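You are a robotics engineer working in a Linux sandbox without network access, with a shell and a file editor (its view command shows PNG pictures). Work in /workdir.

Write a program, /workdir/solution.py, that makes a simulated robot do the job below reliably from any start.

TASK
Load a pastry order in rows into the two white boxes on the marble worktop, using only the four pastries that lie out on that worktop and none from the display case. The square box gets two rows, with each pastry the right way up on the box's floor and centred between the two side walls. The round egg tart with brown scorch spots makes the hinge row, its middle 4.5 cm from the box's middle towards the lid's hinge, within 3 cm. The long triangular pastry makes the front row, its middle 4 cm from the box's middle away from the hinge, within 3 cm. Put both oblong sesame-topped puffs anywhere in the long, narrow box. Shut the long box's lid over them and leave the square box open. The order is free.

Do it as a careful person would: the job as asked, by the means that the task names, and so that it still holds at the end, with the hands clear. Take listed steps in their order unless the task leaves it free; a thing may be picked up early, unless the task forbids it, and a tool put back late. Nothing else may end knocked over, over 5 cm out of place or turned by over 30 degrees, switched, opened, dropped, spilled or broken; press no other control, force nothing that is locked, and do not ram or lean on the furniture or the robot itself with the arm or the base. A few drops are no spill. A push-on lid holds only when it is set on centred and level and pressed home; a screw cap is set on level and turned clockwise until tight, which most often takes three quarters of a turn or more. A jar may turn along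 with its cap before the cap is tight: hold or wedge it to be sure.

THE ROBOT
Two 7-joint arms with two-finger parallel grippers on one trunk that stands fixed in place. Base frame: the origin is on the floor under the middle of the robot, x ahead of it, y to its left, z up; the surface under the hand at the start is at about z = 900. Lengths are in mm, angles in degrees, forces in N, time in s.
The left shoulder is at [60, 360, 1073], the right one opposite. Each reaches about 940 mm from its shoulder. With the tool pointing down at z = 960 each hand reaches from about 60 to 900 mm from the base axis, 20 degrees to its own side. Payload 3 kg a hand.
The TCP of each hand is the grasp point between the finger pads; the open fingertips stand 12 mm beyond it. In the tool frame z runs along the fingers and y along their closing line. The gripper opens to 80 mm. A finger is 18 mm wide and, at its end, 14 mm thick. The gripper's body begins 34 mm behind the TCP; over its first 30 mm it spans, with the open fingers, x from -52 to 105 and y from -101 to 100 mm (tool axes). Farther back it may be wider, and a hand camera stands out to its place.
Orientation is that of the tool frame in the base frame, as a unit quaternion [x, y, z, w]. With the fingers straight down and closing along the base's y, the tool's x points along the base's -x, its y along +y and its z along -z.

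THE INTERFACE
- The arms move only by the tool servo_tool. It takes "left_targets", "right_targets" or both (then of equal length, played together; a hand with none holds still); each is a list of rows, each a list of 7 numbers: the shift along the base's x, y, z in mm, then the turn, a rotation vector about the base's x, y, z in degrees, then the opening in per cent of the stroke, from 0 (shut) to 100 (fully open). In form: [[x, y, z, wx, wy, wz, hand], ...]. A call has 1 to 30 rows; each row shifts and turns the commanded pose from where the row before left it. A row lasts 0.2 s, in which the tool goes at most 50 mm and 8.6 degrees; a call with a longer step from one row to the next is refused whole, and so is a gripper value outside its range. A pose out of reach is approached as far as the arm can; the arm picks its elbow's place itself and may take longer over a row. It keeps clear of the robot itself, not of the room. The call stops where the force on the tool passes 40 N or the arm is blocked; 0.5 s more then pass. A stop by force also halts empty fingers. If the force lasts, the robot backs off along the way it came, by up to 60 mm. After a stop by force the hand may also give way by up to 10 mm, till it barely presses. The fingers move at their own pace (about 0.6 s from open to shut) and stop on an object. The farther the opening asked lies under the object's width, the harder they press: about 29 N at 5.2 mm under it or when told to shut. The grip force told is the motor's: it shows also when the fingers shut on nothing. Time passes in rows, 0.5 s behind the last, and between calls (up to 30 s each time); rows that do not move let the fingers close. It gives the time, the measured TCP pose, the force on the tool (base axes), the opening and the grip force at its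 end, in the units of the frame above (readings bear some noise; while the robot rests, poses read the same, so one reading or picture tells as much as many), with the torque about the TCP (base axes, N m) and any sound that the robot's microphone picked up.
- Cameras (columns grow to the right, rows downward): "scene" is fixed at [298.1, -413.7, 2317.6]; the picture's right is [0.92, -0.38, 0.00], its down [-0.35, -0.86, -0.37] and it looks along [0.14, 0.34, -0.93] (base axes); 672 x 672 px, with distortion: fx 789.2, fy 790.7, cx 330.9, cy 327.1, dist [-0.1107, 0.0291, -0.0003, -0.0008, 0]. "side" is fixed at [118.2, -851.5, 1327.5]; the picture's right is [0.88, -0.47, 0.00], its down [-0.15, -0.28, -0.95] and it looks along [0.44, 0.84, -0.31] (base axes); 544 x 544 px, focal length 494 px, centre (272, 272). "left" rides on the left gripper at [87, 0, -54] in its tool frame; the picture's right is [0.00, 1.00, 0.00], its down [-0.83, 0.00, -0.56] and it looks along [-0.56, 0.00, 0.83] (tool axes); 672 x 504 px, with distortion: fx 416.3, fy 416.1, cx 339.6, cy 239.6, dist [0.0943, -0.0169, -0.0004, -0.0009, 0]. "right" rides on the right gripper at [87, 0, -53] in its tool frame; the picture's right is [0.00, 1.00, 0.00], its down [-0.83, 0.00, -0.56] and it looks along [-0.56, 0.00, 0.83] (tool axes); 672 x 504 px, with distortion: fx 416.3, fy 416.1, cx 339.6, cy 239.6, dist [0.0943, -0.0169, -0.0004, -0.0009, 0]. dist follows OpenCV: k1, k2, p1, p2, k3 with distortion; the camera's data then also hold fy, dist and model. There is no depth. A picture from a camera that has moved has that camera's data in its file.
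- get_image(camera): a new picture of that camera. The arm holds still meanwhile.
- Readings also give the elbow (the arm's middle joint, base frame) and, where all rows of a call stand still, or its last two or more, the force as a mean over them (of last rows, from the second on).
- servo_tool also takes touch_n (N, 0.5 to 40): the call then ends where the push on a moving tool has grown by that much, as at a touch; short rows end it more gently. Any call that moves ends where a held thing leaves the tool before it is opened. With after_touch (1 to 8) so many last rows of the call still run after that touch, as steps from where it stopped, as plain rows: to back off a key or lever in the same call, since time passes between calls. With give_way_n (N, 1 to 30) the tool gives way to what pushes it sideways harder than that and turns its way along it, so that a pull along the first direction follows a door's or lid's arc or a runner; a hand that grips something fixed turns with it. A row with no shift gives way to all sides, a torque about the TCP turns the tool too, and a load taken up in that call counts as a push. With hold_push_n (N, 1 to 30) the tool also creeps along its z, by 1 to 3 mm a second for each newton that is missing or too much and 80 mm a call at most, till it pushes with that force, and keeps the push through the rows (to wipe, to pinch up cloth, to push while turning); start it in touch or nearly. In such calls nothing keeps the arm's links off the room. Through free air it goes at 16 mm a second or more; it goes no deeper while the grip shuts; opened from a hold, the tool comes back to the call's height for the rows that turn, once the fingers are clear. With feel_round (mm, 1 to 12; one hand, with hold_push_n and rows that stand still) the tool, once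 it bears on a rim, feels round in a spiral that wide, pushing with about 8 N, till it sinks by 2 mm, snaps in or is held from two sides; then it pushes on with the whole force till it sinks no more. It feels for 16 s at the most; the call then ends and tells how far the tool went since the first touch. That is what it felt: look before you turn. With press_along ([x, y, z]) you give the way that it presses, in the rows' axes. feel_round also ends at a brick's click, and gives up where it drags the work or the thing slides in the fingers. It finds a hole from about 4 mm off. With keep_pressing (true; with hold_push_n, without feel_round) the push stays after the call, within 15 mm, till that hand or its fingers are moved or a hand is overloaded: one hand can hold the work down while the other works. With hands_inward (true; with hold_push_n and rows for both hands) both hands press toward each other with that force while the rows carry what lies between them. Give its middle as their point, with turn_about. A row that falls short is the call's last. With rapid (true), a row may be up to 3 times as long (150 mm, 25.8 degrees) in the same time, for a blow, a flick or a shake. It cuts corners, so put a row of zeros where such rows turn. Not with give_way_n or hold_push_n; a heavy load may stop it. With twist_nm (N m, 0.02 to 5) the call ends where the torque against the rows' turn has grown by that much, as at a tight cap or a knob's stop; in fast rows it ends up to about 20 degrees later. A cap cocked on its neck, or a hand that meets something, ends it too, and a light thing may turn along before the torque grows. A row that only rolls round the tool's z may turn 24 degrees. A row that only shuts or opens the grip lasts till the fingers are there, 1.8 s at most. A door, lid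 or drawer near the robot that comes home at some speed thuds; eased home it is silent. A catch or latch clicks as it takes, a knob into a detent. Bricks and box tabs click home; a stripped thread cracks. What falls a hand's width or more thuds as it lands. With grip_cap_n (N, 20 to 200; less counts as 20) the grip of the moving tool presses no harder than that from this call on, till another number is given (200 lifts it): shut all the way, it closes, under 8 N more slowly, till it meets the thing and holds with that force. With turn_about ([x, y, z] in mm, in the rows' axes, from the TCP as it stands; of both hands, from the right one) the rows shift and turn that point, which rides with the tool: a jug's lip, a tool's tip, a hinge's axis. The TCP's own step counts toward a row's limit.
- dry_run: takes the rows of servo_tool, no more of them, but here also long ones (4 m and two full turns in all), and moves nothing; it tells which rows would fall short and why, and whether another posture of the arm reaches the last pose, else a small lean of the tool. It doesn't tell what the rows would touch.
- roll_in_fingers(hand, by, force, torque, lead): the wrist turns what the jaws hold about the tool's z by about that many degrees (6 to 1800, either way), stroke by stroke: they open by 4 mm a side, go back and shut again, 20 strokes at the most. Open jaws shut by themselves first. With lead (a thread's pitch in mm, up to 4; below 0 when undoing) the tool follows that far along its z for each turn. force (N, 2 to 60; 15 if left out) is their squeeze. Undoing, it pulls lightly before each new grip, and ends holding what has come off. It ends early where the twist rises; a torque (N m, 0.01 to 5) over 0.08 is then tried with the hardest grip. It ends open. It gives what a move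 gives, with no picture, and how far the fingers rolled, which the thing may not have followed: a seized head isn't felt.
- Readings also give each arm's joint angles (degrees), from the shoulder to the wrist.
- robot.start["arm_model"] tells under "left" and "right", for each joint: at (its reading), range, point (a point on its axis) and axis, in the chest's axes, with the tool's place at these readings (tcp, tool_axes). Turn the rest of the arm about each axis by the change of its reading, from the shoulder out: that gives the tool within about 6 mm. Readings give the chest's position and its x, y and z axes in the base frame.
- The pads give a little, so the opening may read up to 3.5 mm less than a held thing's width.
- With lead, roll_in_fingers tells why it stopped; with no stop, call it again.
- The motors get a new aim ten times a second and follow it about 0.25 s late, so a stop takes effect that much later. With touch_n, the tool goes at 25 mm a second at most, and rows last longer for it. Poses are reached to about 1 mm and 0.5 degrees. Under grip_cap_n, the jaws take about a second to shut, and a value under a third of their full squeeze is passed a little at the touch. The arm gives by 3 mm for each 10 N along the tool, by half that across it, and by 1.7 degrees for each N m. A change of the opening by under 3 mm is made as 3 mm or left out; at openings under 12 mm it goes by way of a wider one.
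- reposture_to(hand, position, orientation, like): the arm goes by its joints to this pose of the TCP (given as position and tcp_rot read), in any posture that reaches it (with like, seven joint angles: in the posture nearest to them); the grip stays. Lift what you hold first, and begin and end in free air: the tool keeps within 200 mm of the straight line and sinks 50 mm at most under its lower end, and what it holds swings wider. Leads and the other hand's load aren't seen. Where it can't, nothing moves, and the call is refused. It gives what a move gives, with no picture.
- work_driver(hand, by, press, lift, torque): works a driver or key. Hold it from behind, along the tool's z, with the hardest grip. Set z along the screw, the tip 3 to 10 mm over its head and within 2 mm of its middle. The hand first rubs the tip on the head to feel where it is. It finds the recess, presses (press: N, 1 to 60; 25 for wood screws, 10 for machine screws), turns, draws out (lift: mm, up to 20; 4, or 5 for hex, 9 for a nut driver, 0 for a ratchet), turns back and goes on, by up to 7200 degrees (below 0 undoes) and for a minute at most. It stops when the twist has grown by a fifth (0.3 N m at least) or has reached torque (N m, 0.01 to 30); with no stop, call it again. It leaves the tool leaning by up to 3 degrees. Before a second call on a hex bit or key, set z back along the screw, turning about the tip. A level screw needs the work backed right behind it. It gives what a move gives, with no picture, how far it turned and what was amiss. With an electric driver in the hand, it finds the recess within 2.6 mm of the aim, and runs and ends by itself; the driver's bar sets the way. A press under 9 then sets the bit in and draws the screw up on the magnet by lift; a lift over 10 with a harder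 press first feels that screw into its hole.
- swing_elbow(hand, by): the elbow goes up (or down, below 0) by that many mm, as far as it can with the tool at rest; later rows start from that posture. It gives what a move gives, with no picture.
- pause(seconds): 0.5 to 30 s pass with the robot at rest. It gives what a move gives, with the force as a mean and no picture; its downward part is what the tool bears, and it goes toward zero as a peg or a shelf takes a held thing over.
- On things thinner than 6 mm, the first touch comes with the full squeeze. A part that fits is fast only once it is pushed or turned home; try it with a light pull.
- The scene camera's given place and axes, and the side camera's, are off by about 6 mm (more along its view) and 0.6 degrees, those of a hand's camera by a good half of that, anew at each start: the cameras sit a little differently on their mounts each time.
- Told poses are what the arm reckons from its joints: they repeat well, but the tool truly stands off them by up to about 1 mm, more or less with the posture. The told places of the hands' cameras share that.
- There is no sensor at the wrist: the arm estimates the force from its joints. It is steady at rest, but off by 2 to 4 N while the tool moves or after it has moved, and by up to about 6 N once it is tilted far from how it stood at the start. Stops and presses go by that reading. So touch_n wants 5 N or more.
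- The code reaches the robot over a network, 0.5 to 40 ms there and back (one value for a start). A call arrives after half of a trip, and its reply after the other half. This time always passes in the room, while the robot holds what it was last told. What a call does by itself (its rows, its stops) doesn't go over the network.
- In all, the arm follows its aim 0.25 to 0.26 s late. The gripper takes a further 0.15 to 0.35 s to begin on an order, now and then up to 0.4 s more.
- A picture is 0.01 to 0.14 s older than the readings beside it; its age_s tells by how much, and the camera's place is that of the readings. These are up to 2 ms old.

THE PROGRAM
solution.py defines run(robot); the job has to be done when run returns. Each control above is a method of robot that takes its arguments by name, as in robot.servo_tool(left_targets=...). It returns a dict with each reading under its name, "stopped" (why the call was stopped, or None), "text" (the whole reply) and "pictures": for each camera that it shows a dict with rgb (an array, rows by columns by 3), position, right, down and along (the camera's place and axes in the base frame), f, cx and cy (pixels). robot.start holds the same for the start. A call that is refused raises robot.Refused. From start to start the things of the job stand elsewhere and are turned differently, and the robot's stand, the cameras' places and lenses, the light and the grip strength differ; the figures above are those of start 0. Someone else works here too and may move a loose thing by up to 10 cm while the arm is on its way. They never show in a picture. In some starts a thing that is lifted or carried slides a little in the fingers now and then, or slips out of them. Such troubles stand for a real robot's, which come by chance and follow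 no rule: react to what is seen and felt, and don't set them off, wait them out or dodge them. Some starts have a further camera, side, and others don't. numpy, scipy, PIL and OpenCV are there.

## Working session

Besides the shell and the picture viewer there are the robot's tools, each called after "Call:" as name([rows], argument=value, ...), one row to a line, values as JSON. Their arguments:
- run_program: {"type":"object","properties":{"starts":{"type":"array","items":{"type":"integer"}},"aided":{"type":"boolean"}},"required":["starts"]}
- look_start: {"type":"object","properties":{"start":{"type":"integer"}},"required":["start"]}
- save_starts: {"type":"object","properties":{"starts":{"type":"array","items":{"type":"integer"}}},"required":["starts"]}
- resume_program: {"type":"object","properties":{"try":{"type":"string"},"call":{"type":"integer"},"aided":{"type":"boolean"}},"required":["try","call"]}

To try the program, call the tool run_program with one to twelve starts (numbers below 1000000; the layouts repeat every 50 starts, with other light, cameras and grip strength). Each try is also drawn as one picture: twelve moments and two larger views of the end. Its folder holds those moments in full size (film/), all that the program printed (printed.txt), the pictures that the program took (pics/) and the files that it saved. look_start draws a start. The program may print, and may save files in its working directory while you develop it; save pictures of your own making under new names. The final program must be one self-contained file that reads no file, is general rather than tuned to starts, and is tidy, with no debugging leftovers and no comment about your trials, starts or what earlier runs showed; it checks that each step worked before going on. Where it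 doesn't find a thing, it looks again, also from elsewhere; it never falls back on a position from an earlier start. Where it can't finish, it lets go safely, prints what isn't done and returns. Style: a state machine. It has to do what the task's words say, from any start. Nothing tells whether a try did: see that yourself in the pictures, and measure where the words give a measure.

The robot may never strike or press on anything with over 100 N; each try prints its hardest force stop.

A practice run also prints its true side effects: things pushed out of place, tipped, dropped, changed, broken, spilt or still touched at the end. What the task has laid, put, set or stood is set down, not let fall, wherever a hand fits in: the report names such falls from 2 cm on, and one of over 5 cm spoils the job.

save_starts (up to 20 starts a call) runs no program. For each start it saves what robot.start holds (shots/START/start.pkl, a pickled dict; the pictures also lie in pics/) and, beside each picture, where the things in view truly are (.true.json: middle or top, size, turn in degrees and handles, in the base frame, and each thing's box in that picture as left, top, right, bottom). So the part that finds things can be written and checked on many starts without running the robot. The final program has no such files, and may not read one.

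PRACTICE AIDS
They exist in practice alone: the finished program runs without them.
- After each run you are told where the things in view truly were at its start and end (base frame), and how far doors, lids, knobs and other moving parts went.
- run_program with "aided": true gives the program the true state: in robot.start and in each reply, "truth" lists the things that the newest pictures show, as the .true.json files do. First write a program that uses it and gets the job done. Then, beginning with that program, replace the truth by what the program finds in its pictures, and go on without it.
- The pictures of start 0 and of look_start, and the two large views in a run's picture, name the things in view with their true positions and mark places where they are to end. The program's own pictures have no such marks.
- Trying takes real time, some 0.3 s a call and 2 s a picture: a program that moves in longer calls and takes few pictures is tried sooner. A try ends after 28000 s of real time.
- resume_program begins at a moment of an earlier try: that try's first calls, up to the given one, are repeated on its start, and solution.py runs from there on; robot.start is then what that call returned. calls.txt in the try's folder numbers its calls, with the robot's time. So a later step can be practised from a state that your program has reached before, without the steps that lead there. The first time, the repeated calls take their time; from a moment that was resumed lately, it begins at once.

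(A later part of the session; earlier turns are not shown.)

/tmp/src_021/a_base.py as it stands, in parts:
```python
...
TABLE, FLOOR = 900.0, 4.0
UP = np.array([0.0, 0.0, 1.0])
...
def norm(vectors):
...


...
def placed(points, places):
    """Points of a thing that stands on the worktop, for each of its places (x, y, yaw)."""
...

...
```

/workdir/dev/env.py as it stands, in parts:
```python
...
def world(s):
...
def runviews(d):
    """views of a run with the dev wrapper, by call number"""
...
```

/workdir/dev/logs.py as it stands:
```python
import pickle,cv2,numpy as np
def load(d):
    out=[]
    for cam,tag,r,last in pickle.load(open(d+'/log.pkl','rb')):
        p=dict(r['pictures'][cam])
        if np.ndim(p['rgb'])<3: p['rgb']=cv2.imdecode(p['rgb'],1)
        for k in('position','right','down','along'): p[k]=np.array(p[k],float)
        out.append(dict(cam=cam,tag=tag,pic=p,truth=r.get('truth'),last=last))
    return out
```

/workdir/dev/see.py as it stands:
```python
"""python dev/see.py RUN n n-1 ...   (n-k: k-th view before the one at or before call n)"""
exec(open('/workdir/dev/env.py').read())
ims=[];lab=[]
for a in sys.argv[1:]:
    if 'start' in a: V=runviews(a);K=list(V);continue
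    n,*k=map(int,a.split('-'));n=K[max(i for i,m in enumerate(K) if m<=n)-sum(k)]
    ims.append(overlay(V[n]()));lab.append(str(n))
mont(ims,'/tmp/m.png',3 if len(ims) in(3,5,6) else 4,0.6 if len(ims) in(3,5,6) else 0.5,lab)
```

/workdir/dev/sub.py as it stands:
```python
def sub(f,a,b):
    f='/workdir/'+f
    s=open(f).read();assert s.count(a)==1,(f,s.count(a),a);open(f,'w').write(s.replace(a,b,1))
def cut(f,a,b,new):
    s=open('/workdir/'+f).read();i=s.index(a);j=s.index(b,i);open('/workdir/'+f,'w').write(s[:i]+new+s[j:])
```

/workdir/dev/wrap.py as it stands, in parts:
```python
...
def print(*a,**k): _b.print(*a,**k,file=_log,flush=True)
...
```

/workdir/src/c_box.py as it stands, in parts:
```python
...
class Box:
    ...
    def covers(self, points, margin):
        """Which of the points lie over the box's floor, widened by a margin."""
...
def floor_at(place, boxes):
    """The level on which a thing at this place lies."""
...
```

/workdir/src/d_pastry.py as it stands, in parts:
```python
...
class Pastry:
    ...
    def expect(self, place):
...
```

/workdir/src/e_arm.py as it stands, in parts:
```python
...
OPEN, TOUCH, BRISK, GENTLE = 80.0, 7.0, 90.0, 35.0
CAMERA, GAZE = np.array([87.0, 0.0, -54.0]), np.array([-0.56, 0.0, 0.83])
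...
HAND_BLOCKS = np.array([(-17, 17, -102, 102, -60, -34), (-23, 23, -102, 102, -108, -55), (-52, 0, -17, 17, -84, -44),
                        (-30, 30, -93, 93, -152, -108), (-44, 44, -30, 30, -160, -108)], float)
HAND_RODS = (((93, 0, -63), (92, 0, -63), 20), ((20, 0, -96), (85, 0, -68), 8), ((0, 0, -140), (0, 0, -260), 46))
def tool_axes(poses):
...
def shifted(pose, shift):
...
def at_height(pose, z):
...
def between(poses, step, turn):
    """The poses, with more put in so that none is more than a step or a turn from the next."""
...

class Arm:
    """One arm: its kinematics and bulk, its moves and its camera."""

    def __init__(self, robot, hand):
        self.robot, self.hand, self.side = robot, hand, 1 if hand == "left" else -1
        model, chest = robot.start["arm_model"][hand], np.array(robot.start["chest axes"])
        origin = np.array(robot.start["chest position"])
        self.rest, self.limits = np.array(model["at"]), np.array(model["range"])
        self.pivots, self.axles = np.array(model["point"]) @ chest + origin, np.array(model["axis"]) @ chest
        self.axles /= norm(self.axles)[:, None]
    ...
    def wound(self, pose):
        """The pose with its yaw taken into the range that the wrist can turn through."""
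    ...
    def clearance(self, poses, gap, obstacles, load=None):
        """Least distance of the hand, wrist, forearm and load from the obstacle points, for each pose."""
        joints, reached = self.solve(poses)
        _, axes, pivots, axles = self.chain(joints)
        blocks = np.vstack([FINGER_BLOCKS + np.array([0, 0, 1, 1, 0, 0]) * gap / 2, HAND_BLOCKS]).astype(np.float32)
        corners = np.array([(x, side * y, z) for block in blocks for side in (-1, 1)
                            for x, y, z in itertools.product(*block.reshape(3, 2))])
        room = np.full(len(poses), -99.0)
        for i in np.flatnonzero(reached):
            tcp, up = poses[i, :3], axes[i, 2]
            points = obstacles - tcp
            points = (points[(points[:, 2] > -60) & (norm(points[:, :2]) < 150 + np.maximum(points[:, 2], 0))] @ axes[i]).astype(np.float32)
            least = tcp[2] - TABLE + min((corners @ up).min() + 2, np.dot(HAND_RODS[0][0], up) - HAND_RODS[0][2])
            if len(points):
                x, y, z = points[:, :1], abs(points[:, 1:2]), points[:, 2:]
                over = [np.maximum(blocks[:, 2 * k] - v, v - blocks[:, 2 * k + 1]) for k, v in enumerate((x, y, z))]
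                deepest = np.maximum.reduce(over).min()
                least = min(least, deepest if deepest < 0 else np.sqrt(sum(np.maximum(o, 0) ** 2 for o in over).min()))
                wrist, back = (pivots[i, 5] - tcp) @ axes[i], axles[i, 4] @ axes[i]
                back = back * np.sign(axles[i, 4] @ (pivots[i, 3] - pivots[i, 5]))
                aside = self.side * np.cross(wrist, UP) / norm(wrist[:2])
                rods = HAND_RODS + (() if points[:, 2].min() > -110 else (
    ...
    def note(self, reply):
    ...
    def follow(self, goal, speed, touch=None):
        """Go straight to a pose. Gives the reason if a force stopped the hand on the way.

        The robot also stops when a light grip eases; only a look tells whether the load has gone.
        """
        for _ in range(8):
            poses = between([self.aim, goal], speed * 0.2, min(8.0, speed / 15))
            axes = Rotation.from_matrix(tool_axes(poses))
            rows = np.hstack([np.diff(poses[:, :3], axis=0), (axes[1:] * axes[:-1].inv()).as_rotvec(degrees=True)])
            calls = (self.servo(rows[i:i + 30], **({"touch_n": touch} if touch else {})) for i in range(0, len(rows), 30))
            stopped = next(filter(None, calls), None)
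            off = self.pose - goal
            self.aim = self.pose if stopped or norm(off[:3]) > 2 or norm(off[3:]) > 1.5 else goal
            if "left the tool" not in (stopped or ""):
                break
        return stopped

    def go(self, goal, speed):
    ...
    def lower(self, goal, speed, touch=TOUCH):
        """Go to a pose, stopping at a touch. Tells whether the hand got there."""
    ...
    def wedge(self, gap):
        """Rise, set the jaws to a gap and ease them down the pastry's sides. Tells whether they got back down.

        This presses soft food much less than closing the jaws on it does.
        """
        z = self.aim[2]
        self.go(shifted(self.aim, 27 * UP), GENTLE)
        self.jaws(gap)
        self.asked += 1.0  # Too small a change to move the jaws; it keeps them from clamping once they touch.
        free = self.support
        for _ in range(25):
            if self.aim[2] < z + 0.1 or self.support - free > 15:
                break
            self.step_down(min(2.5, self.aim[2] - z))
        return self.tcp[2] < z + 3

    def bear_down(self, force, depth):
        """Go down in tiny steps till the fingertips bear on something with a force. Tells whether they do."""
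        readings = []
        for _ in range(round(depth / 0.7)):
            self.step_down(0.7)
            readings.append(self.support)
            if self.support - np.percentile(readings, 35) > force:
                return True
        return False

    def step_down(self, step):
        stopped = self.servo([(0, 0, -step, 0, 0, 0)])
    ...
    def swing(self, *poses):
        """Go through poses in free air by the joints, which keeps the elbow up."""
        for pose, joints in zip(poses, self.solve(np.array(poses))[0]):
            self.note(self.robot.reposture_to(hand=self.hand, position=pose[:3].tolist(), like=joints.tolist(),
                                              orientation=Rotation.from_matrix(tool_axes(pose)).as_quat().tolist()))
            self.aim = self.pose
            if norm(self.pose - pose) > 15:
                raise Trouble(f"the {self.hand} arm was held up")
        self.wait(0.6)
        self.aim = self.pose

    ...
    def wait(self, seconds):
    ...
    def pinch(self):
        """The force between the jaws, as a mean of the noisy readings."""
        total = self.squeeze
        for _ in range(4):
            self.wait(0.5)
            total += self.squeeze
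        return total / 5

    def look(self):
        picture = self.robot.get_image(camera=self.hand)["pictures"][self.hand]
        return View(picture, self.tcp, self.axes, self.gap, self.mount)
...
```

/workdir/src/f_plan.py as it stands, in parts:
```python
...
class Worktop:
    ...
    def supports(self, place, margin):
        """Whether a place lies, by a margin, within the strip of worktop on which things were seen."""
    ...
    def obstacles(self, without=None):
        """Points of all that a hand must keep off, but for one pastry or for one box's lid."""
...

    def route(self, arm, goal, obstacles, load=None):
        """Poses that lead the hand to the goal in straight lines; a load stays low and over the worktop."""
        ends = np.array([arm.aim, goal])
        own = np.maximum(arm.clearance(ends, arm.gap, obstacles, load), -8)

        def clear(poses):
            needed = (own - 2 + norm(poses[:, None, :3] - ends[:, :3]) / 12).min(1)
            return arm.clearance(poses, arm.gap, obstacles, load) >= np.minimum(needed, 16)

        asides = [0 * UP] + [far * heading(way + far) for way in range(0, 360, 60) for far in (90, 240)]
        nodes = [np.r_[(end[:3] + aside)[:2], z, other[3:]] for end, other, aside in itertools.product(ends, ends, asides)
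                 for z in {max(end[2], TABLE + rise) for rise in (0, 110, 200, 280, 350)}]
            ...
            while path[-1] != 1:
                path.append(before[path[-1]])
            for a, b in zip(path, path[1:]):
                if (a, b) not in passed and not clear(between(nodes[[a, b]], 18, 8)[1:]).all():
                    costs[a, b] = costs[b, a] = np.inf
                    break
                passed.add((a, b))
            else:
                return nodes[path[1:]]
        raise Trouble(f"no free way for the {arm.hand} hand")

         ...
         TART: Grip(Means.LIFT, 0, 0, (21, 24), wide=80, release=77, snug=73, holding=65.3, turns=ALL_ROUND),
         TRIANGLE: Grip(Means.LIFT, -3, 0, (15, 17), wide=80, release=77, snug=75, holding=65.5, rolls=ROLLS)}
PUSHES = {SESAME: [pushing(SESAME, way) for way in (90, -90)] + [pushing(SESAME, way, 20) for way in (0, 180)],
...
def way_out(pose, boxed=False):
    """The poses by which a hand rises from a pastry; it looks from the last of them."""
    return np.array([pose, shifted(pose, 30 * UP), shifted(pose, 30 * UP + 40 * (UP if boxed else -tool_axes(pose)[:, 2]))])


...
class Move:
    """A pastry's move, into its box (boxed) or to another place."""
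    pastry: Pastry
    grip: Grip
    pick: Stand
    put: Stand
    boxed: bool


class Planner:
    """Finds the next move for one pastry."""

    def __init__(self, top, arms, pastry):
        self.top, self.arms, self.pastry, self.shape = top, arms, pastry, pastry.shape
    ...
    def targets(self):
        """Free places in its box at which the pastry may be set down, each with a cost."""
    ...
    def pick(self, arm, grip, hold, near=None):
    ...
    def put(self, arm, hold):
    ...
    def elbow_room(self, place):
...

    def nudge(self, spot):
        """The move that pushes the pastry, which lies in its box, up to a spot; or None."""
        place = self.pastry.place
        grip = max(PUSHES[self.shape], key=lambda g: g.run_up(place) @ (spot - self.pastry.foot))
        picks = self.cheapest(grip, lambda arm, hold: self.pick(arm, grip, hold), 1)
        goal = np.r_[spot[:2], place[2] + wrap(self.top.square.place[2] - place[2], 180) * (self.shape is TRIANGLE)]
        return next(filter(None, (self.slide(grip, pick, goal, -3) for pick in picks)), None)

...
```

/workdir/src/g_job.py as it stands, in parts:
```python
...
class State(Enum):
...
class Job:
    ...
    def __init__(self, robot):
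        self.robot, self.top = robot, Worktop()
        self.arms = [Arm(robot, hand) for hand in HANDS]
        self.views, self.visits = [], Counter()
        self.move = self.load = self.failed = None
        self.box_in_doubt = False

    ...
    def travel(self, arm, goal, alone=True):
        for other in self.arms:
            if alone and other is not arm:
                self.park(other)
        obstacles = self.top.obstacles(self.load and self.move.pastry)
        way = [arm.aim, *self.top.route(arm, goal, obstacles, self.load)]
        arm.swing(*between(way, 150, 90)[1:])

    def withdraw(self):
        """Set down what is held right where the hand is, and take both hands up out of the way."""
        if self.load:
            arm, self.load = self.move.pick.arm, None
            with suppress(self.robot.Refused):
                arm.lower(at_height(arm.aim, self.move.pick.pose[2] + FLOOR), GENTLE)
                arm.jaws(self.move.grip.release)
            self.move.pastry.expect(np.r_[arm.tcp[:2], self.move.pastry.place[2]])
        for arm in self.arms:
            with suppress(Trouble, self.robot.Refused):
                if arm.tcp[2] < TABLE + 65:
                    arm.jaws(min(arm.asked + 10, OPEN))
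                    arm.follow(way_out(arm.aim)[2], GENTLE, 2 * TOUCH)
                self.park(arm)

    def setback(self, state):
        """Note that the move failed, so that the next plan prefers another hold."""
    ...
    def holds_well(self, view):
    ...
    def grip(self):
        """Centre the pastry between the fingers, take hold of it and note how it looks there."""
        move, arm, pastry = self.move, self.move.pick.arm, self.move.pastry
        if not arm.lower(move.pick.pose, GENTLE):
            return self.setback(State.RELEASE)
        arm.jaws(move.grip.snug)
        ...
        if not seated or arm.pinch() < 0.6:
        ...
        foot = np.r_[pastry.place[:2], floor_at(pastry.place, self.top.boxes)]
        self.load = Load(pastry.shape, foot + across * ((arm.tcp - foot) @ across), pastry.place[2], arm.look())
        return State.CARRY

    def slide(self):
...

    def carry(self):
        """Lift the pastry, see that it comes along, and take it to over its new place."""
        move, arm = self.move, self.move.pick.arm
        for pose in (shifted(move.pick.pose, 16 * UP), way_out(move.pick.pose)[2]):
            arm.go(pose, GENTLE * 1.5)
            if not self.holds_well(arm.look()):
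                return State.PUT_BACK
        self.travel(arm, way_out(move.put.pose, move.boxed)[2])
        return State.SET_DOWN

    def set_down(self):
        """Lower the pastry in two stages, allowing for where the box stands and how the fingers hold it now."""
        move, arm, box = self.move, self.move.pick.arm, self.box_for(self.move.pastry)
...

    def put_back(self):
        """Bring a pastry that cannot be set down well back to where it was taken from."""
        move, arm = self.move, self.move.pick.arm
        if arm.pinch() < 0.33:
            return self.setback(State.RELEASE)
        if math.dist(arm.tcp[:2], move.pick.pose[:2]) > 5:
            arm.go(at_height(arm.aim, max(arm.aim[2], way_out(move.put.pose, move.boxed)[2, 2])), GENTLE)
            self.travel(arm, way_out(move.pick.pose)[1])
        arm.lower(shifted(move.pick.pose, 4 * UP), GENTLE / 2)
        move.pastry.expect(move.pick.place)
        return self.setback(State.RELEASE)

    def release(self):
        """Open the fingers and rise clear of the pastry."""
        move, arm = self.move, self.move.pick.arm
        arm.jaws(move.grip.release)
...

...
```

```bash
cd /workdir && python dev/rep.py 025; python dev/rep.py 026; for r in 025_start4 026_start15 026_start36; do echo == $r; awk '/move tri/{c++} c>=1 && c<=3' runs/$r/out.txt | grep -E "move|sink|pinch|track|STOP|~|PUT_|SOUND|RECOV|CARRY:" | sed 's/  */ /g' | cut -c1-150 | head -32; done
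```

```text
025_start4 SURVEY@0 ses:l(-18,0)c8 sesLIFT:r(0,0)c1 ses:l(-18,0)c8 SHUT@275 thud lid2[-0.0] triDRAG:l(-33,0)c9 stop triDRAG:l(-25,0)c6 triDRAG:l(-25,0)c4 tri:l(0,0)c6 !sink#453 tri:l(0,0)c8 !track#494 PUT_BACK@494 tri:l(0,0)c10 triPUSH:l(-13,0)c12 egg:l(-13,0)c5 CHECK@633 t837 cpu126
026_start0 SURVEY@0 ses:r(-18,0)c8 sesDRAG:r(0,0)c0 ses:r(-18,-5)c13 SHUT@236 thud lid2[-0.0] tri:l(0,0)c6 triPUSH:l(0,0)c0 egg:l(-5,0)c2 CHECK@414 t563 cpu75
026_start8 SURVEY@0 ses:r(-18,0)c8 ses:r(-18,5)c13 ses:r(-18,5)c15 !track#201 PUT_BACK@201 ses:r(-25,5)c16 SHUT@276 thud lid0[-0.0] triDRAG:l(-13,0)c2 triDRAG:l(-13,0)c2 triDRAG:l(-13,0)c2 tri:l(0,0)c6 triPUSH:l(-9,0)c6 egg:l(-13,0)c5 CHECK@551 t750 cpu105
026_start10 SURVEY@0 ses:l(-18,0)c9 ses:r(-18,0)c9 ses:r(-18,0)c9 SHUT@230 thud lid1[-0.0] triDRAG:l(-25,0)c5 stop triDRAG:l(-33,0)c6 stop triDRAG:l(33,0)c6 tri:l(0,0)c6 !sink#412 tri:l(0,0)c8 triPUSH:l(-5,0)c2 egg:l(25,0)c13 CHECK@556 t791 cpu164
026_start15 SURVEY@0 ses:l(-18,0)c9 ses:l(-25,0)c13 SHUT@229 lid0[-0.0] tri:l(-5,0)c13 !track#329 PUT_BACK@329 <PUT_BACK: the left arm was held up> RECOVER@335 stop SURVEY@347 tri:l(0,0)c6 triPUSH:l(0,0)c1 CHECK@487 <Not done: 1 egg tart not in its place.> t699 cpu97
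026_start19 SURVEY@0 ses:l(-18,0)c9 sesDRAG:l(0,0)c0 ses:l(-18,0)c8 SHUT@227 thud lid0[-0.0] tri:l(0,0)c6 triPUSH:l(0,0)c1 egg:l(-18,0)c7 CHECK@410 t591 cpu106
026_start36 SURVEY@0 ses:l(-18,0)c9 sesPUSH:r(0,0)c0 ses:l(-18,-5)c13 SHUT@263 thud lid1[-0.0] triDRAG:l(0,0)c0 triDRAG:l(0,0)c0 tri:l(-5,0)c7 !track#420 PUT_BACK@420 SURVEY@440 tri:l(-5,0)c8 triPUSH:r(-5,0)c2 stop triPUSH:r(-9,0)c6 triPUSH:r(-5,0)c5 stop triPUSH:r(-9,0)c7 egg:l(-18,0)c7 CHECK@710 t995 cpu165
== 025_start4
 move triangular pastry DRAG left (-33, 0) cost 8.7 0.0 [474.7 306.8 266.8] -> [448.2 434. 266.8] cpu 13
 ~333 r [350, -650, 1360, -45, 13, 0] n 5 top 1360 off 0.2 0.3 23s gap 79.9 sq 0.1
 ~338 l [449, 319, 1008, -33, -33, 0] n 4 top 1270 off 0.2 0.2 9s gap 79.9 sq 0.1
 STOP stopped in row 10 (left hand): the force on the tool changed by as much as was asked; the 
 ~366 l [374, 357, 1058, -30, -15, 0] n 2 top 1100 off 0.6 0.2 4s gap 15.8 sq 0.0
 move triangular pastry DRAG left (-25, 0) cost 6.5 0.0 [468.7 341.1 268.1] -> [452.9 409.3 268.1] cpu 14
 ~371 l [445, 346, 1010, -17, -25, 0] n 1 top 1010 off 0.5 0.0 17s gap 79.9 sq 0.1
 ~395 l [392, 436, 1019, -30, -15, 0] n 1 top 1019 off 0.4 0.2 2s gap 16.6 sq 0.1
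 move triangular pastry DRAG left (-25, 0) cost 4.4 0.0 [466.6 353.7 267.1] -> [470.1 423.6 267.1] cpu 12
 ~400 l [443, 359, 1010, -18, -25, 0] n 1 top 1010 off 0.3 0.3 15s gap 79.9 sq 0.1
 ~430 l [409, 451, 1019, -30, -15, 0] n 1 top 1019 off 0.1 0.2 2s gap 16.6 sq 0.0
== 026_start15
 move triangular pastry boxed left (-5, 0) cost 7.5 5.5 [430.5 372.2 266.1] -> [604.1 263.1 347.8] cpu 1
 ~289 r [350, -650, 1360, -45, 13, 0] n 6 top 1360 off 0.6 0.1 12s gap 79.6 sq 0.1
 ~294 l [431, 379, 987, -94, -5, 0] n 4 top 1267 off 0.4 0.3 7s gap 79.9 sq 0.0
 sink #315 True 919.3 67.3 2.8
 pinch 2.84 gap 67.0
 track #322 True 0.95 z 933 tilt 0 err [-3.7 1.7 1.9] z 933 tilt 0
 track #324 True 0.92 z 987 tilt 0 err [-3.4 1.8 1.9] z 987 tilt 0
 ~328 l [601, 264, 992, -12, -5, 0] n 3 top 992 off 0.1 0.3 8s gap 67.0 sq 1.8
 track #329 False 0.02 z 991 tilt 0 err [-4.7 -0.1 0.7] z 977 tilt 60
PUT_BACK call 329 t=453
 pinch 1.96 gap 67.0
 STOP stopped (left hand): the held thing left the tool; the commanded pose is now the measured 
PUT_BACK: the left arm was held up
RECOVER call 335 t=461
 STOP stopped in row 12 (left hand): the force on the tool changed by as much as was asked; the 
 ~347 l [350, 650, 1360, 45, 13, 0] n 5 top 1360 off 0.4 0.2 9s gap 79.9 sq 0.1
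 move triangular pastry boxed left (0, 0) cost 1.7 4.7 [487. 353.6 317.5] -> [691.6 280.9 546.9] cpu 1
 ~419 l [485, 356, 987, -42, 0, 0] n 4 top 1139 off 0.3 0.1 13s gap 79.9 sq 0.0
 sink #440 True 917.9 67.3 4.3
 pinch 3.06 gap 67.0
 track #447 True 0.97 z 933 tilt 0 err [-1.9 -3.9 -0.6] z 933 tilt 0
 track #449 True 0.95 z 987 tilt 0 err [-1.6 -4. -0.6] z 987 tilt 0
 ~453 l [695, 281, 992, 7, 0, 0] n 3 top 992 off 0.4 0.3 7s gap 67.0 sq 3.0
 track #454 True 0.93 z 992 tilt 1 err [ 1.6 -3.4 -0.3] z 993 tilt 1
 track #457 True 0.92 z 953 tilt 0 err [ 2.1 -2.9 0.2] z 953 tilt 1
 ~465 l [675, 295, 1031, 0, 5, 0] n 1 top 1031 off 0.4 0.2 2s gap 77.0 sq 0.1
 move triangular pastry PUSH left (0, 0) cost 0.9 0.0 [691.8 280.9 367.5] -> [694.4 259.3 366.8] cpu 0
 ~471 l [686, 325, 996, 98, 0, 0] n 2 top 1013 off 0.5 0.2 5s gap 79.9 sq 0.1
 ~484 l [696, 269, 1029, 90, 25, 0] n 1 top 1029 off 0.4 0.3 3s gap 33.5 sq 0.0
 ~489 l [691, 300, 1103, 90, 25, 0] n 1 top 1103 off 0.7 0.3 14s gap 79.6 sq 0.1
 ~493 l [653, 307, 1098, -30, 5, 0] n 2 top 1100 off 0.2 0.3 5s gap 79.6 sq 0.0
 ~497 l [713, 323, 1098, -120, 5, 0] n 2 top 1098 off 0.4 0.2 5s gap 79.6 sq 0.1
== 026_start36
 move triangular pastry DRAG left (0, 0) cost 0.2 0.0 [409.7 170.9 272.9] -> [406.2 240.8 272.9] cpu 32
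 ~313 r [350, -650, 1360, -45, 13, 0] n 5 top 1360 off 0.9 0.1 38s gap 79.8 sq 0.1
 ~318 l [402, 171, 1014, -12, 0, 0] n 4 top 1273 off 0.2 0.2 7s gap 52.1 sq 0.1
 ~342 l [376, 240, 1031, 0, 5, 0] n 1 top 1031 off 0.6 0.3 2s gap 16.2 sq 0.0
 move triangular pastry DRAG left (0, 0) cost 0.2 0.0 [410.1 182.4 273.9] -> [405.3 252.3 273.9] cpu 32
 ~347 l [402, 182, 1014, -11, 0, 0] n 1 top 1014 off 0.5 0.2 32s gap 79.8 sq 0.0
 ~376 l [375, 251, 1031, 0, 5, 0] n 1 top 1031 off 0.5 0.3 2s gap 15.7 sq 0.0
 move triangular pastry boxed left (-5, 0) cost 1.9 5.5 [407.9 241.6 274.2] -> [659.3 120.8 90. ] cpu 1
 ~382 l [407, 248, 987, -86, -5, 0] n 2 top 1009 off 0.4 0.1 6s gap 79.8 sq 0.1
 sink #403 True 918.1 66.6 2.4
 pinch 2.42 gap 66.6
 STOP stopped in row 1 (left hand): the held thing left the tool; the commanded pose is now the 
 track #411 True 0.93 z 933 tilt 1 err [4.5 0.7 0.9] z 933 tilt 2
 track #413 True 0.89 z 987 tilt 2 err [3.4 1.2 0. ] z 988 tilt 2
 ~419 l [659, 118, 992, -90, -5, 0] n 5 top 992 off 0.6 0.3 12s gap 65.8 sq 0.0
 track #420 False 0.00 z 992 tilt 2 err [ 150.3 -291.8 -11.1] z 918 tilt 0
PUT_BACK call 420 t=618
 pinch 0.04 gap 65.8
 ~428 l [674, 136, 1031, -90, 5, 0] n 1 top 1031 off 0.3 0.4 2s gap 76.7 sq 0.1
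 ~434 l [738, 119, 1118, -180, 5, 0] n 2 top 1118 off 0.5 0.1 5s gap 79.8 sq 0.0
 ~439 l [611, 119, 1118, 0, 5, 0] n 3 top 1118 off 0.4 0.1 8s gap 79.8 sq 0.1
```

```bash
cd /workdir && export OMP_NUM_THREADS=1 OPENBLAS_NUM_THREADS=1 && dev/lg 025_start4 465 500 | grep -v "^ >" ; python - <<'P'
exec(open('dev/env.py').read())
for r,ns in(('026_start15',(324,329)),('025_start4',(489,494)),('026_start36',(413,420))):
    V=runviews(r)
    for n in ns:
        n=max(k for k in V if k<=n)
        print(r,n,V[n].tcp,[(t['name'][:14],t.get('centre',t.get('top')),t.get('yaw',t.get('now')),t.get('tilt')) for t in V[n].truth if t['name'][:4] in('four','curr')])
P
python dev/see.py 026_start15 324 329 025_start4 490 494 026_start36 413 420
```

```text
 sight #465 tri True 0.83 [473.7 419.9 265.6] err [-0.3 -0.1 -0.4] z 918 tilt 0
 sight #467 tri True 0.87 [473.8 419.7 265.8] err [-0.2 -0.3 -0.2] z 918 tilt 0
GRIP call 468 t=634
 sink #485 True 915.8 67.4 2.2
 pinch 2.04 gap 67.2
CARRY call 490 t=654
 track #492 True 0.92 z 934 tilt 1 err [ 3.9 -0.4 0.3] z 933 tilt 4
 track #494 False 0.02 z 988 tilt 1 err [ 5. 3.3 -8.7] z 975 tilt 55
PUT_BACK call 494 t=658
 pinch 1.82 gap 67.2
RELEASE call 499 t=668
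026_start15 324 [432.  378.9 987.6] [('four-tart box', [608.0, 282.0, 901.0], -12.0, None), ('curry puff', [435.0, 374.0, 987.0], -96.0, 0), ('four-tart box ', [636.0, 410.0, 1038.0], 115.0, None), ('four-tart box', [608.0, 282.0, 925.0], -12.0, 0)]
026_start15 329 [601.3 263.8 992. ] [('four-tart box', [712.0, 286.0, 901.0], 18.0, None), ('curry puff', [609.0, 263.0, 977.0], -13.0, 60), ('four-tart box', [712.0, 286.0, 925.0], 18.0, 0), ('four-tart box ', [672.0, 411.0, 1038.0], 115.0, None)]
025_start4 467 [474.1 423.2 944.8] [('four-tart box', [624.0, 257.0, 901.0], 87.0, None), ('curry puff', [474.0, 420.0, 918.0], -94.0, 0), ('four-tart box ', [493.0, 264.0, 1038.0], 115.0, None), ('four-tart box', [624.0, 257.0, 925.0], 87.0, 0)]
025_start4 494 [473.3 423.2 984.6] [('four-tart box', [624.0, 257.0, 901.0], 87.0, None), ('curry puff', [468.0, 416.0, 975.0], -85.0, 55), ('four-tart box ', [493.0, 264.0, 1038.0], 115.0, None), ('four-tart box', [624.0, 257.0, 925.0], 87.0, 0)]
026_start36 413 [407.9 248.2 987.1] [('four-tart box', [637.0, 119.0, 901.0], 90.0, None), ('curry puff', [404.0, 245.0, 988.0], -86.0, 2), ('four-tart box ', [506.0, 120.0, 1038.0], 115.0, None), ('four-tart box', [637.0, 119.0, 925.0], 90.0, 0)]
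026_start36 420 [658.9 118.2 992.1] [('four-tart box', [637.0, 119.0, 901.0], 90.0, None), ('curry puff', [508.0, 408.0, 918.0], -79.0, 0), ('four-tart box', [637.0, 119.0, 925.0], 90.0, 0), ('four-tart box ', [506.0, 120.0, 1038.0], 115.0, None)]
```

View /tmp/m.png

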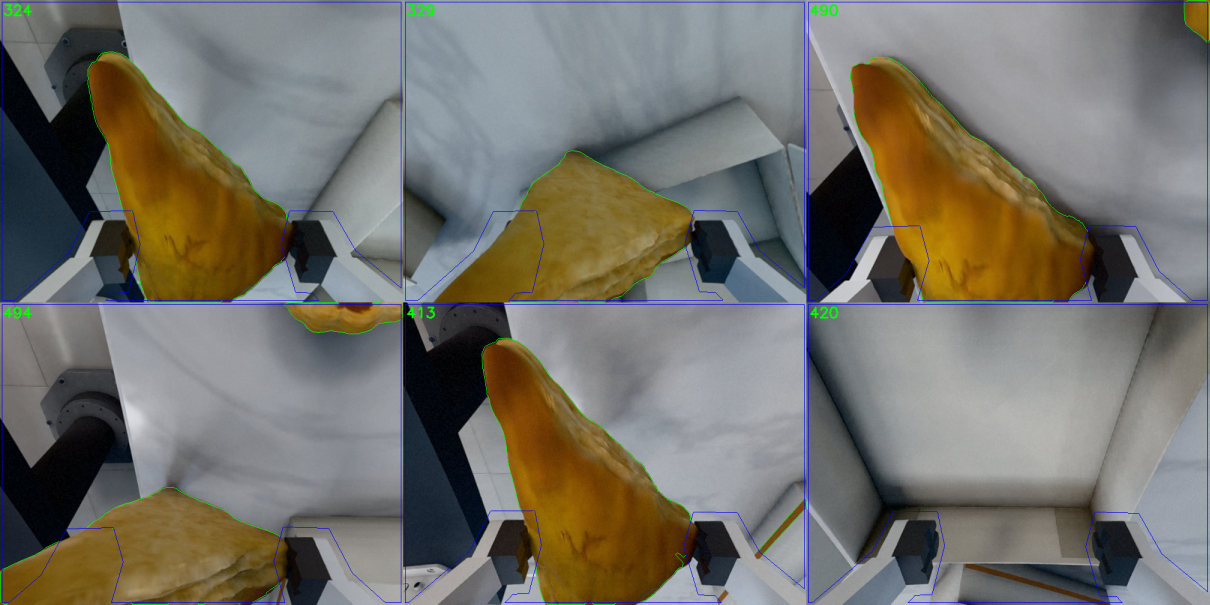

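```bash
cd /workdir && for r in 025_start4 026_start36 026_start8 026_start10 026_start0 026_start19; do echo == $r; awk '/move .* DRAG/{print; on=1} /^SLIDE/{if(on) s=1} /^RELEASE/{s=0} s&&/>/{print} /^LOCATE/{if(on) l=1; on=0} l&&/sight/{print; l=0}' runs/$r/out.txt | sed 's/  */ /g; s/triangular pastry/tri/; s/cost.*0 \[\(.*\) ->/[\1 ->/; s/ el [0-9]*//; s/ gap.*//; s/ err.*//' | cut -c1-110 | grep -v "off 0.[0-9] 0.[0-9] F \[.*xx" | awk 'NR%5!=2 || 1' | paste -sd' ' | sed 's/ move /\n/g' | sed 's/>[0-9]* [lr] //g; s/off [0-9.]* [0-9.]* //g; s/cpu [0-9]*//; s/  */ /g' ; done
```

```text
== 025_start4

tri DRAG left (-33, 0) [474.7 306.8 266.8] -> [448.2 434. 266.8] [466, 308, 955, -33, -33, 0] F [1.6 2. 0.9] [440, 435, 944, -33, -33, 0] F [1.1 2.4 1.3] sight #369 tri True 0.86 [468.7 341.1 268.1] 
tri DRAG left (-25, 0) [468.7 341.1 268.1] -> [452.9 409.3 268.1] [460, 341, 955, -17, -25, 0] F [0.9 2. 1.3] [445, 410, 947, -17, -25, 0] F [1.2 0. 0.4] [445, 410, 947, -17, -25, 0] F [1.1 0.1 0.4] sight #398 tri True 0.92 [466.6 353.7 267.1] 
tri DRAG left (-25, 0) [466.6 353.7 267.1] -> [470.1 423.6 267.1] [458, 354, 955, -18, -25, 0] F [1.1 2.3 1.6] [462, 424, 943, -18, -25, 0] F [ 1.1 -0.8 4.5] [462, 424, 943, -18, -25, 0] F [ 1.3 -1. 4.5] sight #433 tri True 0.88 [471.5 421.3 266.8]
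== 026_start36

tri DRAG left (0, 0) [409.7 170.9 272.9] -> [406.2 240.8 272.9] [402, 170, 955, -12, 0, 0] F [-1.5 0.5 -1.8] [398, 240, 947, -12, 0, 0] F [-0.3 -0.5 -0.6] [398, 240, 947, -12, 0, 0] F [-0.3 -0.4 -0.5] sight #345 tri True 0.83 [410.1 182.4 273.9] 
tri DRAG left (0, 0) [410.1 182.4 273.9] -> [405.3 252.3 273.9] [402, 182, 955, -11, 0, 0] F [-1.3 1.1 -2. ] [397, 252, 944, -11, 0, 0] F [-0.4 0.8 1.8] [397, 252, 944, -11, 0, 0] F [-0.2 2. 1.4] sight #379 tri True 0.85 [407.9 241.6 274.2]
== 026_start8

tri DRAG left (-13, 0) [426. 459.1 275.8] -> [416. 558.6 275.8] [418, 459, 955, -9, -13, 0] F [-0.1 -1.7 1.1] [408, 558, 947, -9, -13, 0] F [1.1 0.4 0.6] [408, 558, 947, -9, -13, 0] F [1.1 0.4 0.5] sight #362 tri True 0.82 [426.9 468.7 275.9] 
tri DRAG left (-13, 0) [426.9 468.7 275.9] -> [401.9 534. 275.9] [418, 468, 955, -9, -13, 0] F [ 0.8 -1. -0.9] [394, 533, 948, -9, -13, 0] F [ 0.9 -1.2 -1.3] [394, 533, 948, -9, -13, 0] F [ 1.1 -1. -1.2] sight #391 tri True 0.87 [427. 469.2 276.1] 
tri DRAG left (-13, 0) [427. 469.2 276.1] -> [401.8 534.5 276.1] [418, 469, 955, -9, -13, 0] F [ 0.8 -0.8 0.2] [394, 534, 942, -9, -13, 0] F [ 1.6 -3. 1.8] [394, 534, 942, -9, -13, 0] F [ 1.7 -2.7 2.1] sight #427 tri True 0.85 [402.6 534. 276.1]
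== 026_start10

tri DRAG left (-25, 0) [486.1 543.7 275.9] -> [387.3 559.5 275.9] [479, 544, 955, -84, -25, 0] F [-1. 1. 0.1] [379, 559, 943, -84, -25, 0] F [-1.6 -0.2 3.6] sight #326 tri True 0.89 [466.2 548.7 280.6] 
tri DRAG left (-33, 0) [466.2 548.7 280.6] -> [396.4 554.1 280.6] [459, 548, 955, -80, -33, 0] F [-1.5 0.2 0.3] [389, 553, 947, -79, -33, 0] F [-1.8 1.6 1.4] sight #354 tri True 0.89 [444.3 550.7 284.2] 
tri DRAG left (33, 0) [444.3 550.7 284.2] -> [401. 562.9 284.2] [437, 549, 955, 59, 33, 0] F [ 0. -0.4 0. ] [393, 561, 947, 59, 33, 0] F [ 1.5 -0.6 1.8] [393, 561, 947, 59, 33, 0] F [1.6 0. 1.7] sight #386 tri True 0.86 [406.6 560.5 292.3]
== 026_start0

sesame puff DRAG right (0, 0) [663.7 -46.4 17.3] -> [ 595.9 -119.9 17.3] [663, -48, 955, 18, 0, 0] F [-0.2 -0.2 0.8] [596, -120, 949, 17, 0, 0] F [1.9 0.8 1.1] [596, -120, 949, 17, 0, 0] F [0.9 0.6 1.7] sight #181 ses True 0.97 [619.9 -94.6 20.9]
== 026_start19

sesame puff DRAG left (0, 0) [575.3 289. 132.9] -> [524. 241.4 132.9] [575, 289, 955, -47, 0, 0] F [1.7 0.1 0.2] [524, 241, 947, -47, 0, 0] F [0.8 1.5 5.6] [524, 241, 947, -47, 0, 0] F [0.9 0.2 4.6] sight #172 ses True 0.94 [528.6 242.9 138.2]
```

```bash
cd /workdir && export OMP_NUM_THREADS=1 OPENBLAS_NUM_THREADS=1 && cp -r src /tmp/src_026 && python - <<'P'
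import sys;sys.path.insert(0,'dev')
from sub import *
f='src/e_arm.py'
sub(f,"""            readings.append(self.support)
            if self.support - np.percentile(readings, 35) > force:
                return True
""","""            readings.append(self.support)
            if self.support - np.percentile(readings, 40) > force:
                self.wait(0.6)
                if self.support - np.percentile(readings, 40) > force:
                    return True
""")
sub(f,"""            self.step_down(min(2.5, self.aim[2] - z))
        return self.tcp[2] < z + 3
""","""            self.step_down(min(2.5, self.aim[2] - z))
        self.wait(0.5)
        return self.tcp[2] < z + 3.5
""")
cut(f,"            self.note(self.robot.reposture_to(","            self.aim = self.pose\n            if norm","""            for _ in range(4):
                reply = self.robot.reposture_to(hand=self.hand, position=pose[:3].tolist(), like=joints.tolist(),
                                                orientation=Rotation.from_matrix(tool_axes(pose)).as_quat().tolist())
                self.note(reply)
                if not eased(reply["stopped"]):
                    break
""")
sub(f,'''        """Go straight to a pose. Gives the reason if a force stopped the hand on the way.

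        The robot also stops when a light grip eases; only a look tells whether the load has gone.
        """
''','''        """Go straight to a pose. Gives the reason if a force stopped the hand on the way."""
''')
sub(f,'''if "left the tool" not in (stopped or ""):''','if not eased(stopped):')
sub(f,'''class Arm:
''','''def eased(stopped):
    """Whether a move was stopped because the grip eased; only a look tells whether the load has gone."""
    return "left the tool" in (stopped or "")


class Arm:
''')
sub(f,"""        corners = np.array([(x, side * y, z) for block in blocks for side in (-1, 1)
                            for x, y, z in itertools.product(*block.reshape(3, 2))])
""","""        corners = np.array([[(x, side * y, z) for side in (-1, 1) for x, y, z in itertools.product(*block.reshape(3, 2))]
                            for block in blocks])
""")
sub(f,"""            least = tcp[2] - TABLE + min((corners @ up).min() + 2, np.dot(HAND_RODS[0][0], up) - HAND_RODS[0][2])
""","""            tips, *others = tcp[2] - TABLE + np.r_[(corners @ up).min(1), np.dot(HAND_RODS[0][0], up) - HAND_RODS[0][2]]
            least = min(4 * tips + 2, *others)  # The fingertips alone may skim the worktop.
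""")
f='src/f_plan.py'
sub(f,"(15, 17), wide=80, release=77, snug=75, holding=65.5","(13.5, 15.5), wide=80, release=77, snug=75, holding=64.8")
sub(f,"30 * UP + 40 * (UP if boxed else -tool_axes(pose)[:, 2]))","30 * UP + (55 * UP if boxed else -40 * tool_axes(pose)[:, 2]))")
sub(f,'''    boxed: bool

''','''    boxed: bool

    def place_under(self, pose):
        """The place over which the pastry is while the hand has this pose."""
        return self.pick.place + (pose - self.pick.pose)[[0, 1, 3]]

''')
sub(f,'''    def nudge(self, spot):''','''    def landing(self, move, over):
        """The pose straight under a given one in which the carried pastry can be set down, or None."""
        place = move.place_under(over)
        pose = at_height(over, move.pick.pose[2] + floor_at(place, self.top.boxes) - floor_at(move.pick.place, self.top.boxes))
        room = move.pick.arm.clearance(between([over, pose], 14, 10), self.grip.release, self.obstacles).min()
        return pose if room > 0.5 and self.top.supports(place, 20) and self.elbow_room(place) > 7 else None

    def nudge(self, spot):''')
f='src/g_job.py'
sub(f,"""        self.views, self.visits = [], Counter()
""","""        self.views, self.trail, self.visits = [], [], Counter()
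""")
cut(f,"        obstacles = self.top.obstacles(self.load and self.move.pastry)","    def withdraw","""        arm.swing(*between([arm.aim, *self.top.route(arm, goal, self.top.obstacles())], 150, 90)[1:])

    def carrying_stops(self):
        \"\"\"The poses at which a lifted pastry is looked at on its way; one comes just short of each box wall.\"\"\"
        move, arm, rising = self.move, self.move.pick.arm, way_out(self.move.pick.pose)
        route = self.top.route(arm, way_out(move.put.pose, move.boxed)[2], self.top.obstacles(move.pastry), self.load, rising[2])
        way, stops = between([rising[2], *route], 170, 90), [shifted(rising[0], 16 * UP), rising[2]]
        for leg in zip(way, way[1:]):
            poses = between(leg, 8, 90)
            near = np.any([box.covers(poses[:, :3], 55) for box in self.top.boxes], axis=0)
            stops += [pose for pose in poses[:-1][near[1:] > near[:-1]] if norm(pose - leg[0]) > 30] + [leg[1]]
        return stops

""")
cut(f,"    def carry(self):","    def set_down",'''    def carry(self):
        """Lift the pastry and take it to over its new place, seeing on the way that it comes along."""
        move, arm = self.move, self.move.pick.arm
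        for pose in self.carrying_stops():
            if self.trail and not self.holds_well(arm.look()):
                return State.PUT_BACK
            move.pastry.expect(move.place_under((arm.aim + pose) / 2))
            self.bring(pose)
            self.trail.append(pose)
        return State.SET_DOWN

''')
sub(f,'''    def withdraw(self):''','''    def bring(self, pose):
        """Take the held pastry to a pose: exactly straight when low, and by the joints in free air."""
        arm = self.move.pick.arm
        if min(arm.aim[2], pose[2]) < TABLE + 65:
            arm.go(pose, GENTLE * 1.5)
        else:
            arm.swing(pose)

    def withdraw(self):''')
sub(f,"""pastry.place[2], arm.look())
        return State.CARRY""","""pastry.place[2], arm.look())
        self.trail = []
        return State.CARRY""")
cut(f,"    def put_back(self):","    def release",'''    def put_back(self):
        """Take a pastry that cannot go on back the way it came, till there is room to set it down."""
        move, arm = self.move, self.move.pick.arm
        planner = Planner(self.top, self.arms, move.pastry)
        while arm.pinch() > 0.33:
            pose = planner.landing(move, arm.aim) if self.trail else move.pick.pose
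            if pose is not None and not (self.box_in_doubt and self.trail):
                move.pastry.expect(move.place_under(pose))
                arm.lower(shifted(pose, 3 * UP), GENTLE / 2)
                break
            move.pastry.expect(move.place_under((arm.aim + self.trail[-1]) / 2))
            self.bring(self.trail.pop())
        return self.setback(State.RELEASE)

''')
f='src/f_plan.py'
sub(f,'''    def route(self, arm, goal, obstacles, load=None):
        """Poses that lead the hand to the goal in straight lines; a load stays low and over the worktop."""
        ends = np.array([arm.aim, goal])
''','''    def route(self, arm, start, goal, obstacles, load=None):
        """Poses that lead from start to goal in straight lines; a load stays low and over the worktop."""
        ends = np.array([start, goal])
''')
sub(f,"return nodes[path[1:]]","return nodes[path]")
f='src/g_job.py'
sub(f,"between([arm.aim, *self.top.route(arm, goal, self.top.obstacles())], 150, 90)[1:]","between(self.top.route(arm, arm.aim, goal, self.top.obstacles()), 150, 90)[1:]")
cut(f,"        move, arm, rising = self.move","        for leg in zip","""        move = self.move
        start, goal = way_out(move.pick.pose)[2], way_out(move.put.pose, move.boxed)[2]
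        way = between(self.top.route(move.pick.arm, start, goal, self.top.obstacles(move.pastry), self.load), 170, 90)
        stops = [shifted(move.pick.pose, 16 * UP), start]
""")
P
dev/mk ''; (python dev/plans.py 4 8 9 10 15 18 25 2 29 1 > /tmp/p1.txt & python dev/plans.py 32 36 34 35 13 37 39 24 6 21 > /tmp/p2.txt; wait; cat /tmp/p1.txt /tmp/p2.txt)
```

```text
undefined {'trouble'} unused set() long []
built
4 ses l (-13,0) c8 (24,6) | ses r (-9,10) c28 (17,2) | tri DRAG[-15,-280,0] r (-33,0) c6 (20,26) | tri l (0,0) c5 (12,4) | nudge (-9, 0) | egg l (-13,0) c5 (25,7) 21
8 ses r (-13,0) c8 (18,6) | ses r (-18,5) c12 (16,6) | tri DRAG[-10,99,0] l (-13,0) c2 (22,30) | tri l (0,0) c5 (9,4) | nudge (-9, 0) | egg l (-13,0) c5 (25,7) 19
9 ses r (-13,0) c8 (24,6) | ses r (-13,5) c15 (6,5) | tri DRAG[2,130,0] l (0,0) c0 (12,30) | tri l (0,0) c5 (12,4) | nudge (-9, 0) | egg l (-18,0) c8 (7,8) 23
10 ses l (-13,0) c8 (24,6) | ses r (-13,0) c8 (24,6) | tri DRAG[-99,16,0] l (-25,0) c5 (9,16) | tri l (0,0) c5 (12,4) | nudge (0, 0) | egg l (-25,0) c10 (8,8) 26
15 ses l (-13,0) c8 (24,6) | ses l (-25,0) c14 (8,5) | tri l (0,5) c17 (1,6) | nudge (0, 0) | egg NONE puts=10 24
18 ses l (-18,-5) c11 (16,7) | ses l (-13,0) c12 (19,6) | tri l (8,0) c8 (7,4) | nudge (0, 0) | egg l (-25,0) c11 (6,8) 9
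25 ses r (-13,0) c8 (22,6) | ses r (-33,0) c26 (2,2) | tri l (16,0) c14 (5,4) | nudge (0, 0) | egg l (-5,0) c2 (26,7) 14
2 ses l (-13,0) c8 (20,6) | ses NONE puts=0 | tri l (8,0) c9 (7,4) | nudge (-5, 0) | egg l (-13,0) c5 (25,7) 12
29 ses r (-13,0) c8 (24,6) | ses r (-13,0) c8 (19,6) | tri DRAG[-3,100,0] l (0,0) c0 (30,30) | tri r (0,0) c5 (12,4) | nudge (0, 0) | egg l (-5,0) c2 (26,7) 23
1 ses l (-13,0) c8 (24,6) | ses r (-13,0) c8 (24,6) | tri DRAG[-67,-19,0] l (-18,0) c3 (14,27) | tri l (0,0) c5 (12,4) | nudge (-9, 0) | egg l (-13,0) c5 (25,7) 34
32 ses l (-13,0) c8 (17,6) | ses r (-18,5) c12 (11,6) | tri l (-5,0) c8 (9,4) | nudge (0, 0) | egg DRAG[-160,58,0] l (-33,0) c6 (10,22) | egg l (-5,0) c2 (26,7) 30
36 ses l (-13,0) c8 (24,6) | ses LIFT[-40,57,0] r (0,0) c0 (26,18) | ses l (-18,-5) c12 (16,4) | tri DRAG[-4,70,0] l (0,0) c0 (21,30) | tri l (-9,0) c9 (7,4) | nudge (-13, 0) | egg l (-18,0) c7 (24,6) 42
34 ses r (-13,0) c8 (24,6) | ses r (-13,0) c8 (24,6) | tri l (0,5) c25 (1,2) | nudge (25, 0) | egg l (-18,0) c7 (24,6) 11
35 ses r (-13,0) c9 (19,6) | ses r (-18,5) c15 (16,6) | tri l (0,5) c25 (1,2) | nudge (25, 0) | egg l (-18,0) c7 (24,6) 12
13 ses r (-13,0) c8 (24,6) | ses r (-13,0) c8 (24,6) | tri l (0,0) c5 (12,4) | nudge (0, 0) | egg l (-5,0) c2 (26,7) 13
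37 ses r (-13,0) c8 (24,6) | ses r (-18,0) c10 (23,4) | tri l (-13,0) c12 (13,4) | nudge (-13, 0) | egg l (-18,0) c7 (24,6) 12
39 ses r (-13,0) c8 (24,6) | ses r (-13,-5) c16 (17,2) | tri l (0,0) c5 (12,4) | nudge (0, 0) | egg l (-5,0) c2 (26,7) 12
24 ses r (-13,0) c8 (24,6) | ses r (-18,0) c8 (21,6) | tri l (0,0) c5 (12,4) | nudge (0, 0) | egg l (-5,0) c2 (26,7) 11
6 ses r (-13,0) c8 (24,6) | ses r (-13,0) c8 (24,6) | tri l (0,0) c5 (12,4) | nudge (0, 0) | egg l (-5,0) c2 (26,7) 10
21 ses r (-13,0) c8 (23,6) | ses r (-13,0) c14 (3,6) | tri l (-5,0) c8 (7,4) | nudge (-9, 0) | egg l (-13,0) c5 (25,7) 13
```

```bash
cd /workdir && export OMP_NUM_THREADS=1 OPENBLAS_NUM_THREADS=1 && cat > dev/topview.py <<'E'
def topview(w,poses=(),size=600,span=700,mid=None):
    im=np.full((size,size,3),255,np.uint8);mid=np.mean([b.place[:2] for b in w.boxes],0) if mid is None else np.array(mid)
    px=lambda p:np.int32(size/2-(np.asarray(p)[...,1::-1]-mid[::-1])*size/span)
    ob=w.obstacles();ob=ob[np.argsort(ob[:,2])]
    for p in ob:
        t=min(1,(p[2]-900)/230);cv2.circle(im,tuple(map(int,px(p))),1,(int(255*(1-t)),60,int(255*t)),-1)
    for p in w.pastries: cv2.polylines(im,[px(placed(np.c_[p.shape.outline,0*p.shape.outline[:,0]],p.place))],True,(0,160,255),2)
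    for pose in poses:
        A=tool_axes(pose)
        for b in HAND_BLOCKS: cv2.polylines(im,[cv2.convexHull(px(np.array(list(itertools.product(*b.reshape(3,2))))@A.T+pose[:3]))],True,(0,160,0),1)
        cv2.circle(im,tuple(map(int,px(pose[:3]+A@CAMERA))),int(20*size/span),(0,0,0),1)
    for y in(360,-360): cv2.line(im,tuple(map(int,px([60,y]))),tuple(map(int,px(mid))),(200,200,200),1)
    return im
E
python - <<'P'
exec(open('dev/env.py').read());exec(open('dev/topview.py').read())
ims=[]
for s in (2,15,34):
    w,arms=world(s);ims.append(topview(w,size=440,mid=None if s==2 else w.square.place[:2]))
cv2.imwrite('/tmp/m.png',np.hstack(ims))
w,arms=world(2);P=Planner(w,arms,w.pastries[0]);print(w.long.place,w.square.place)
for place,c in P.targets[::3]:
  for arm in arms:
    for turn in (0,180):
        poses=np.array([arm.wound(P.grip.pose(place,924,turn,(p,0))) for p in(0,-13,-18,-25,-33,16,33)])
        print(place,arm.hand,turn,arm.clearance(poses,52,P.obstacles).round())
P
```

```text
[707.  51. 120.] [ 664.  340. -176.]
[725.5   18.96 210.  ] left 0 [ -1.   1.   0. -99. -99. -37. -30.]
[725.5   18.96 210.  ] left 180 [ -2. -31. -40. -44. -30.  -5. -99.]
[725.5   18.96 210.  ] right 0 [ -1. -99. -99. -99. -99. -37. -30.]
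[725.5   18.96 210.  ] right 180 [ -2. -31. -40. -44. -30. -99. -99.]
[688.5   83.04 210.  ] left 0 [ -8. -15. -19. -27. -40. -37. -30.]
[688.5   83.04 210.  ] left 180 [ -8. -31. -40. -44. -30. -17. -40.]
[688.5   83.04 210.  ] right 0 [ -1. -99. -99. -99. -99. -37. -30.]
[688.5   83.04 210.  ] right 180 [ -2. -31. -40. -44. -30. -99. -99.]
```

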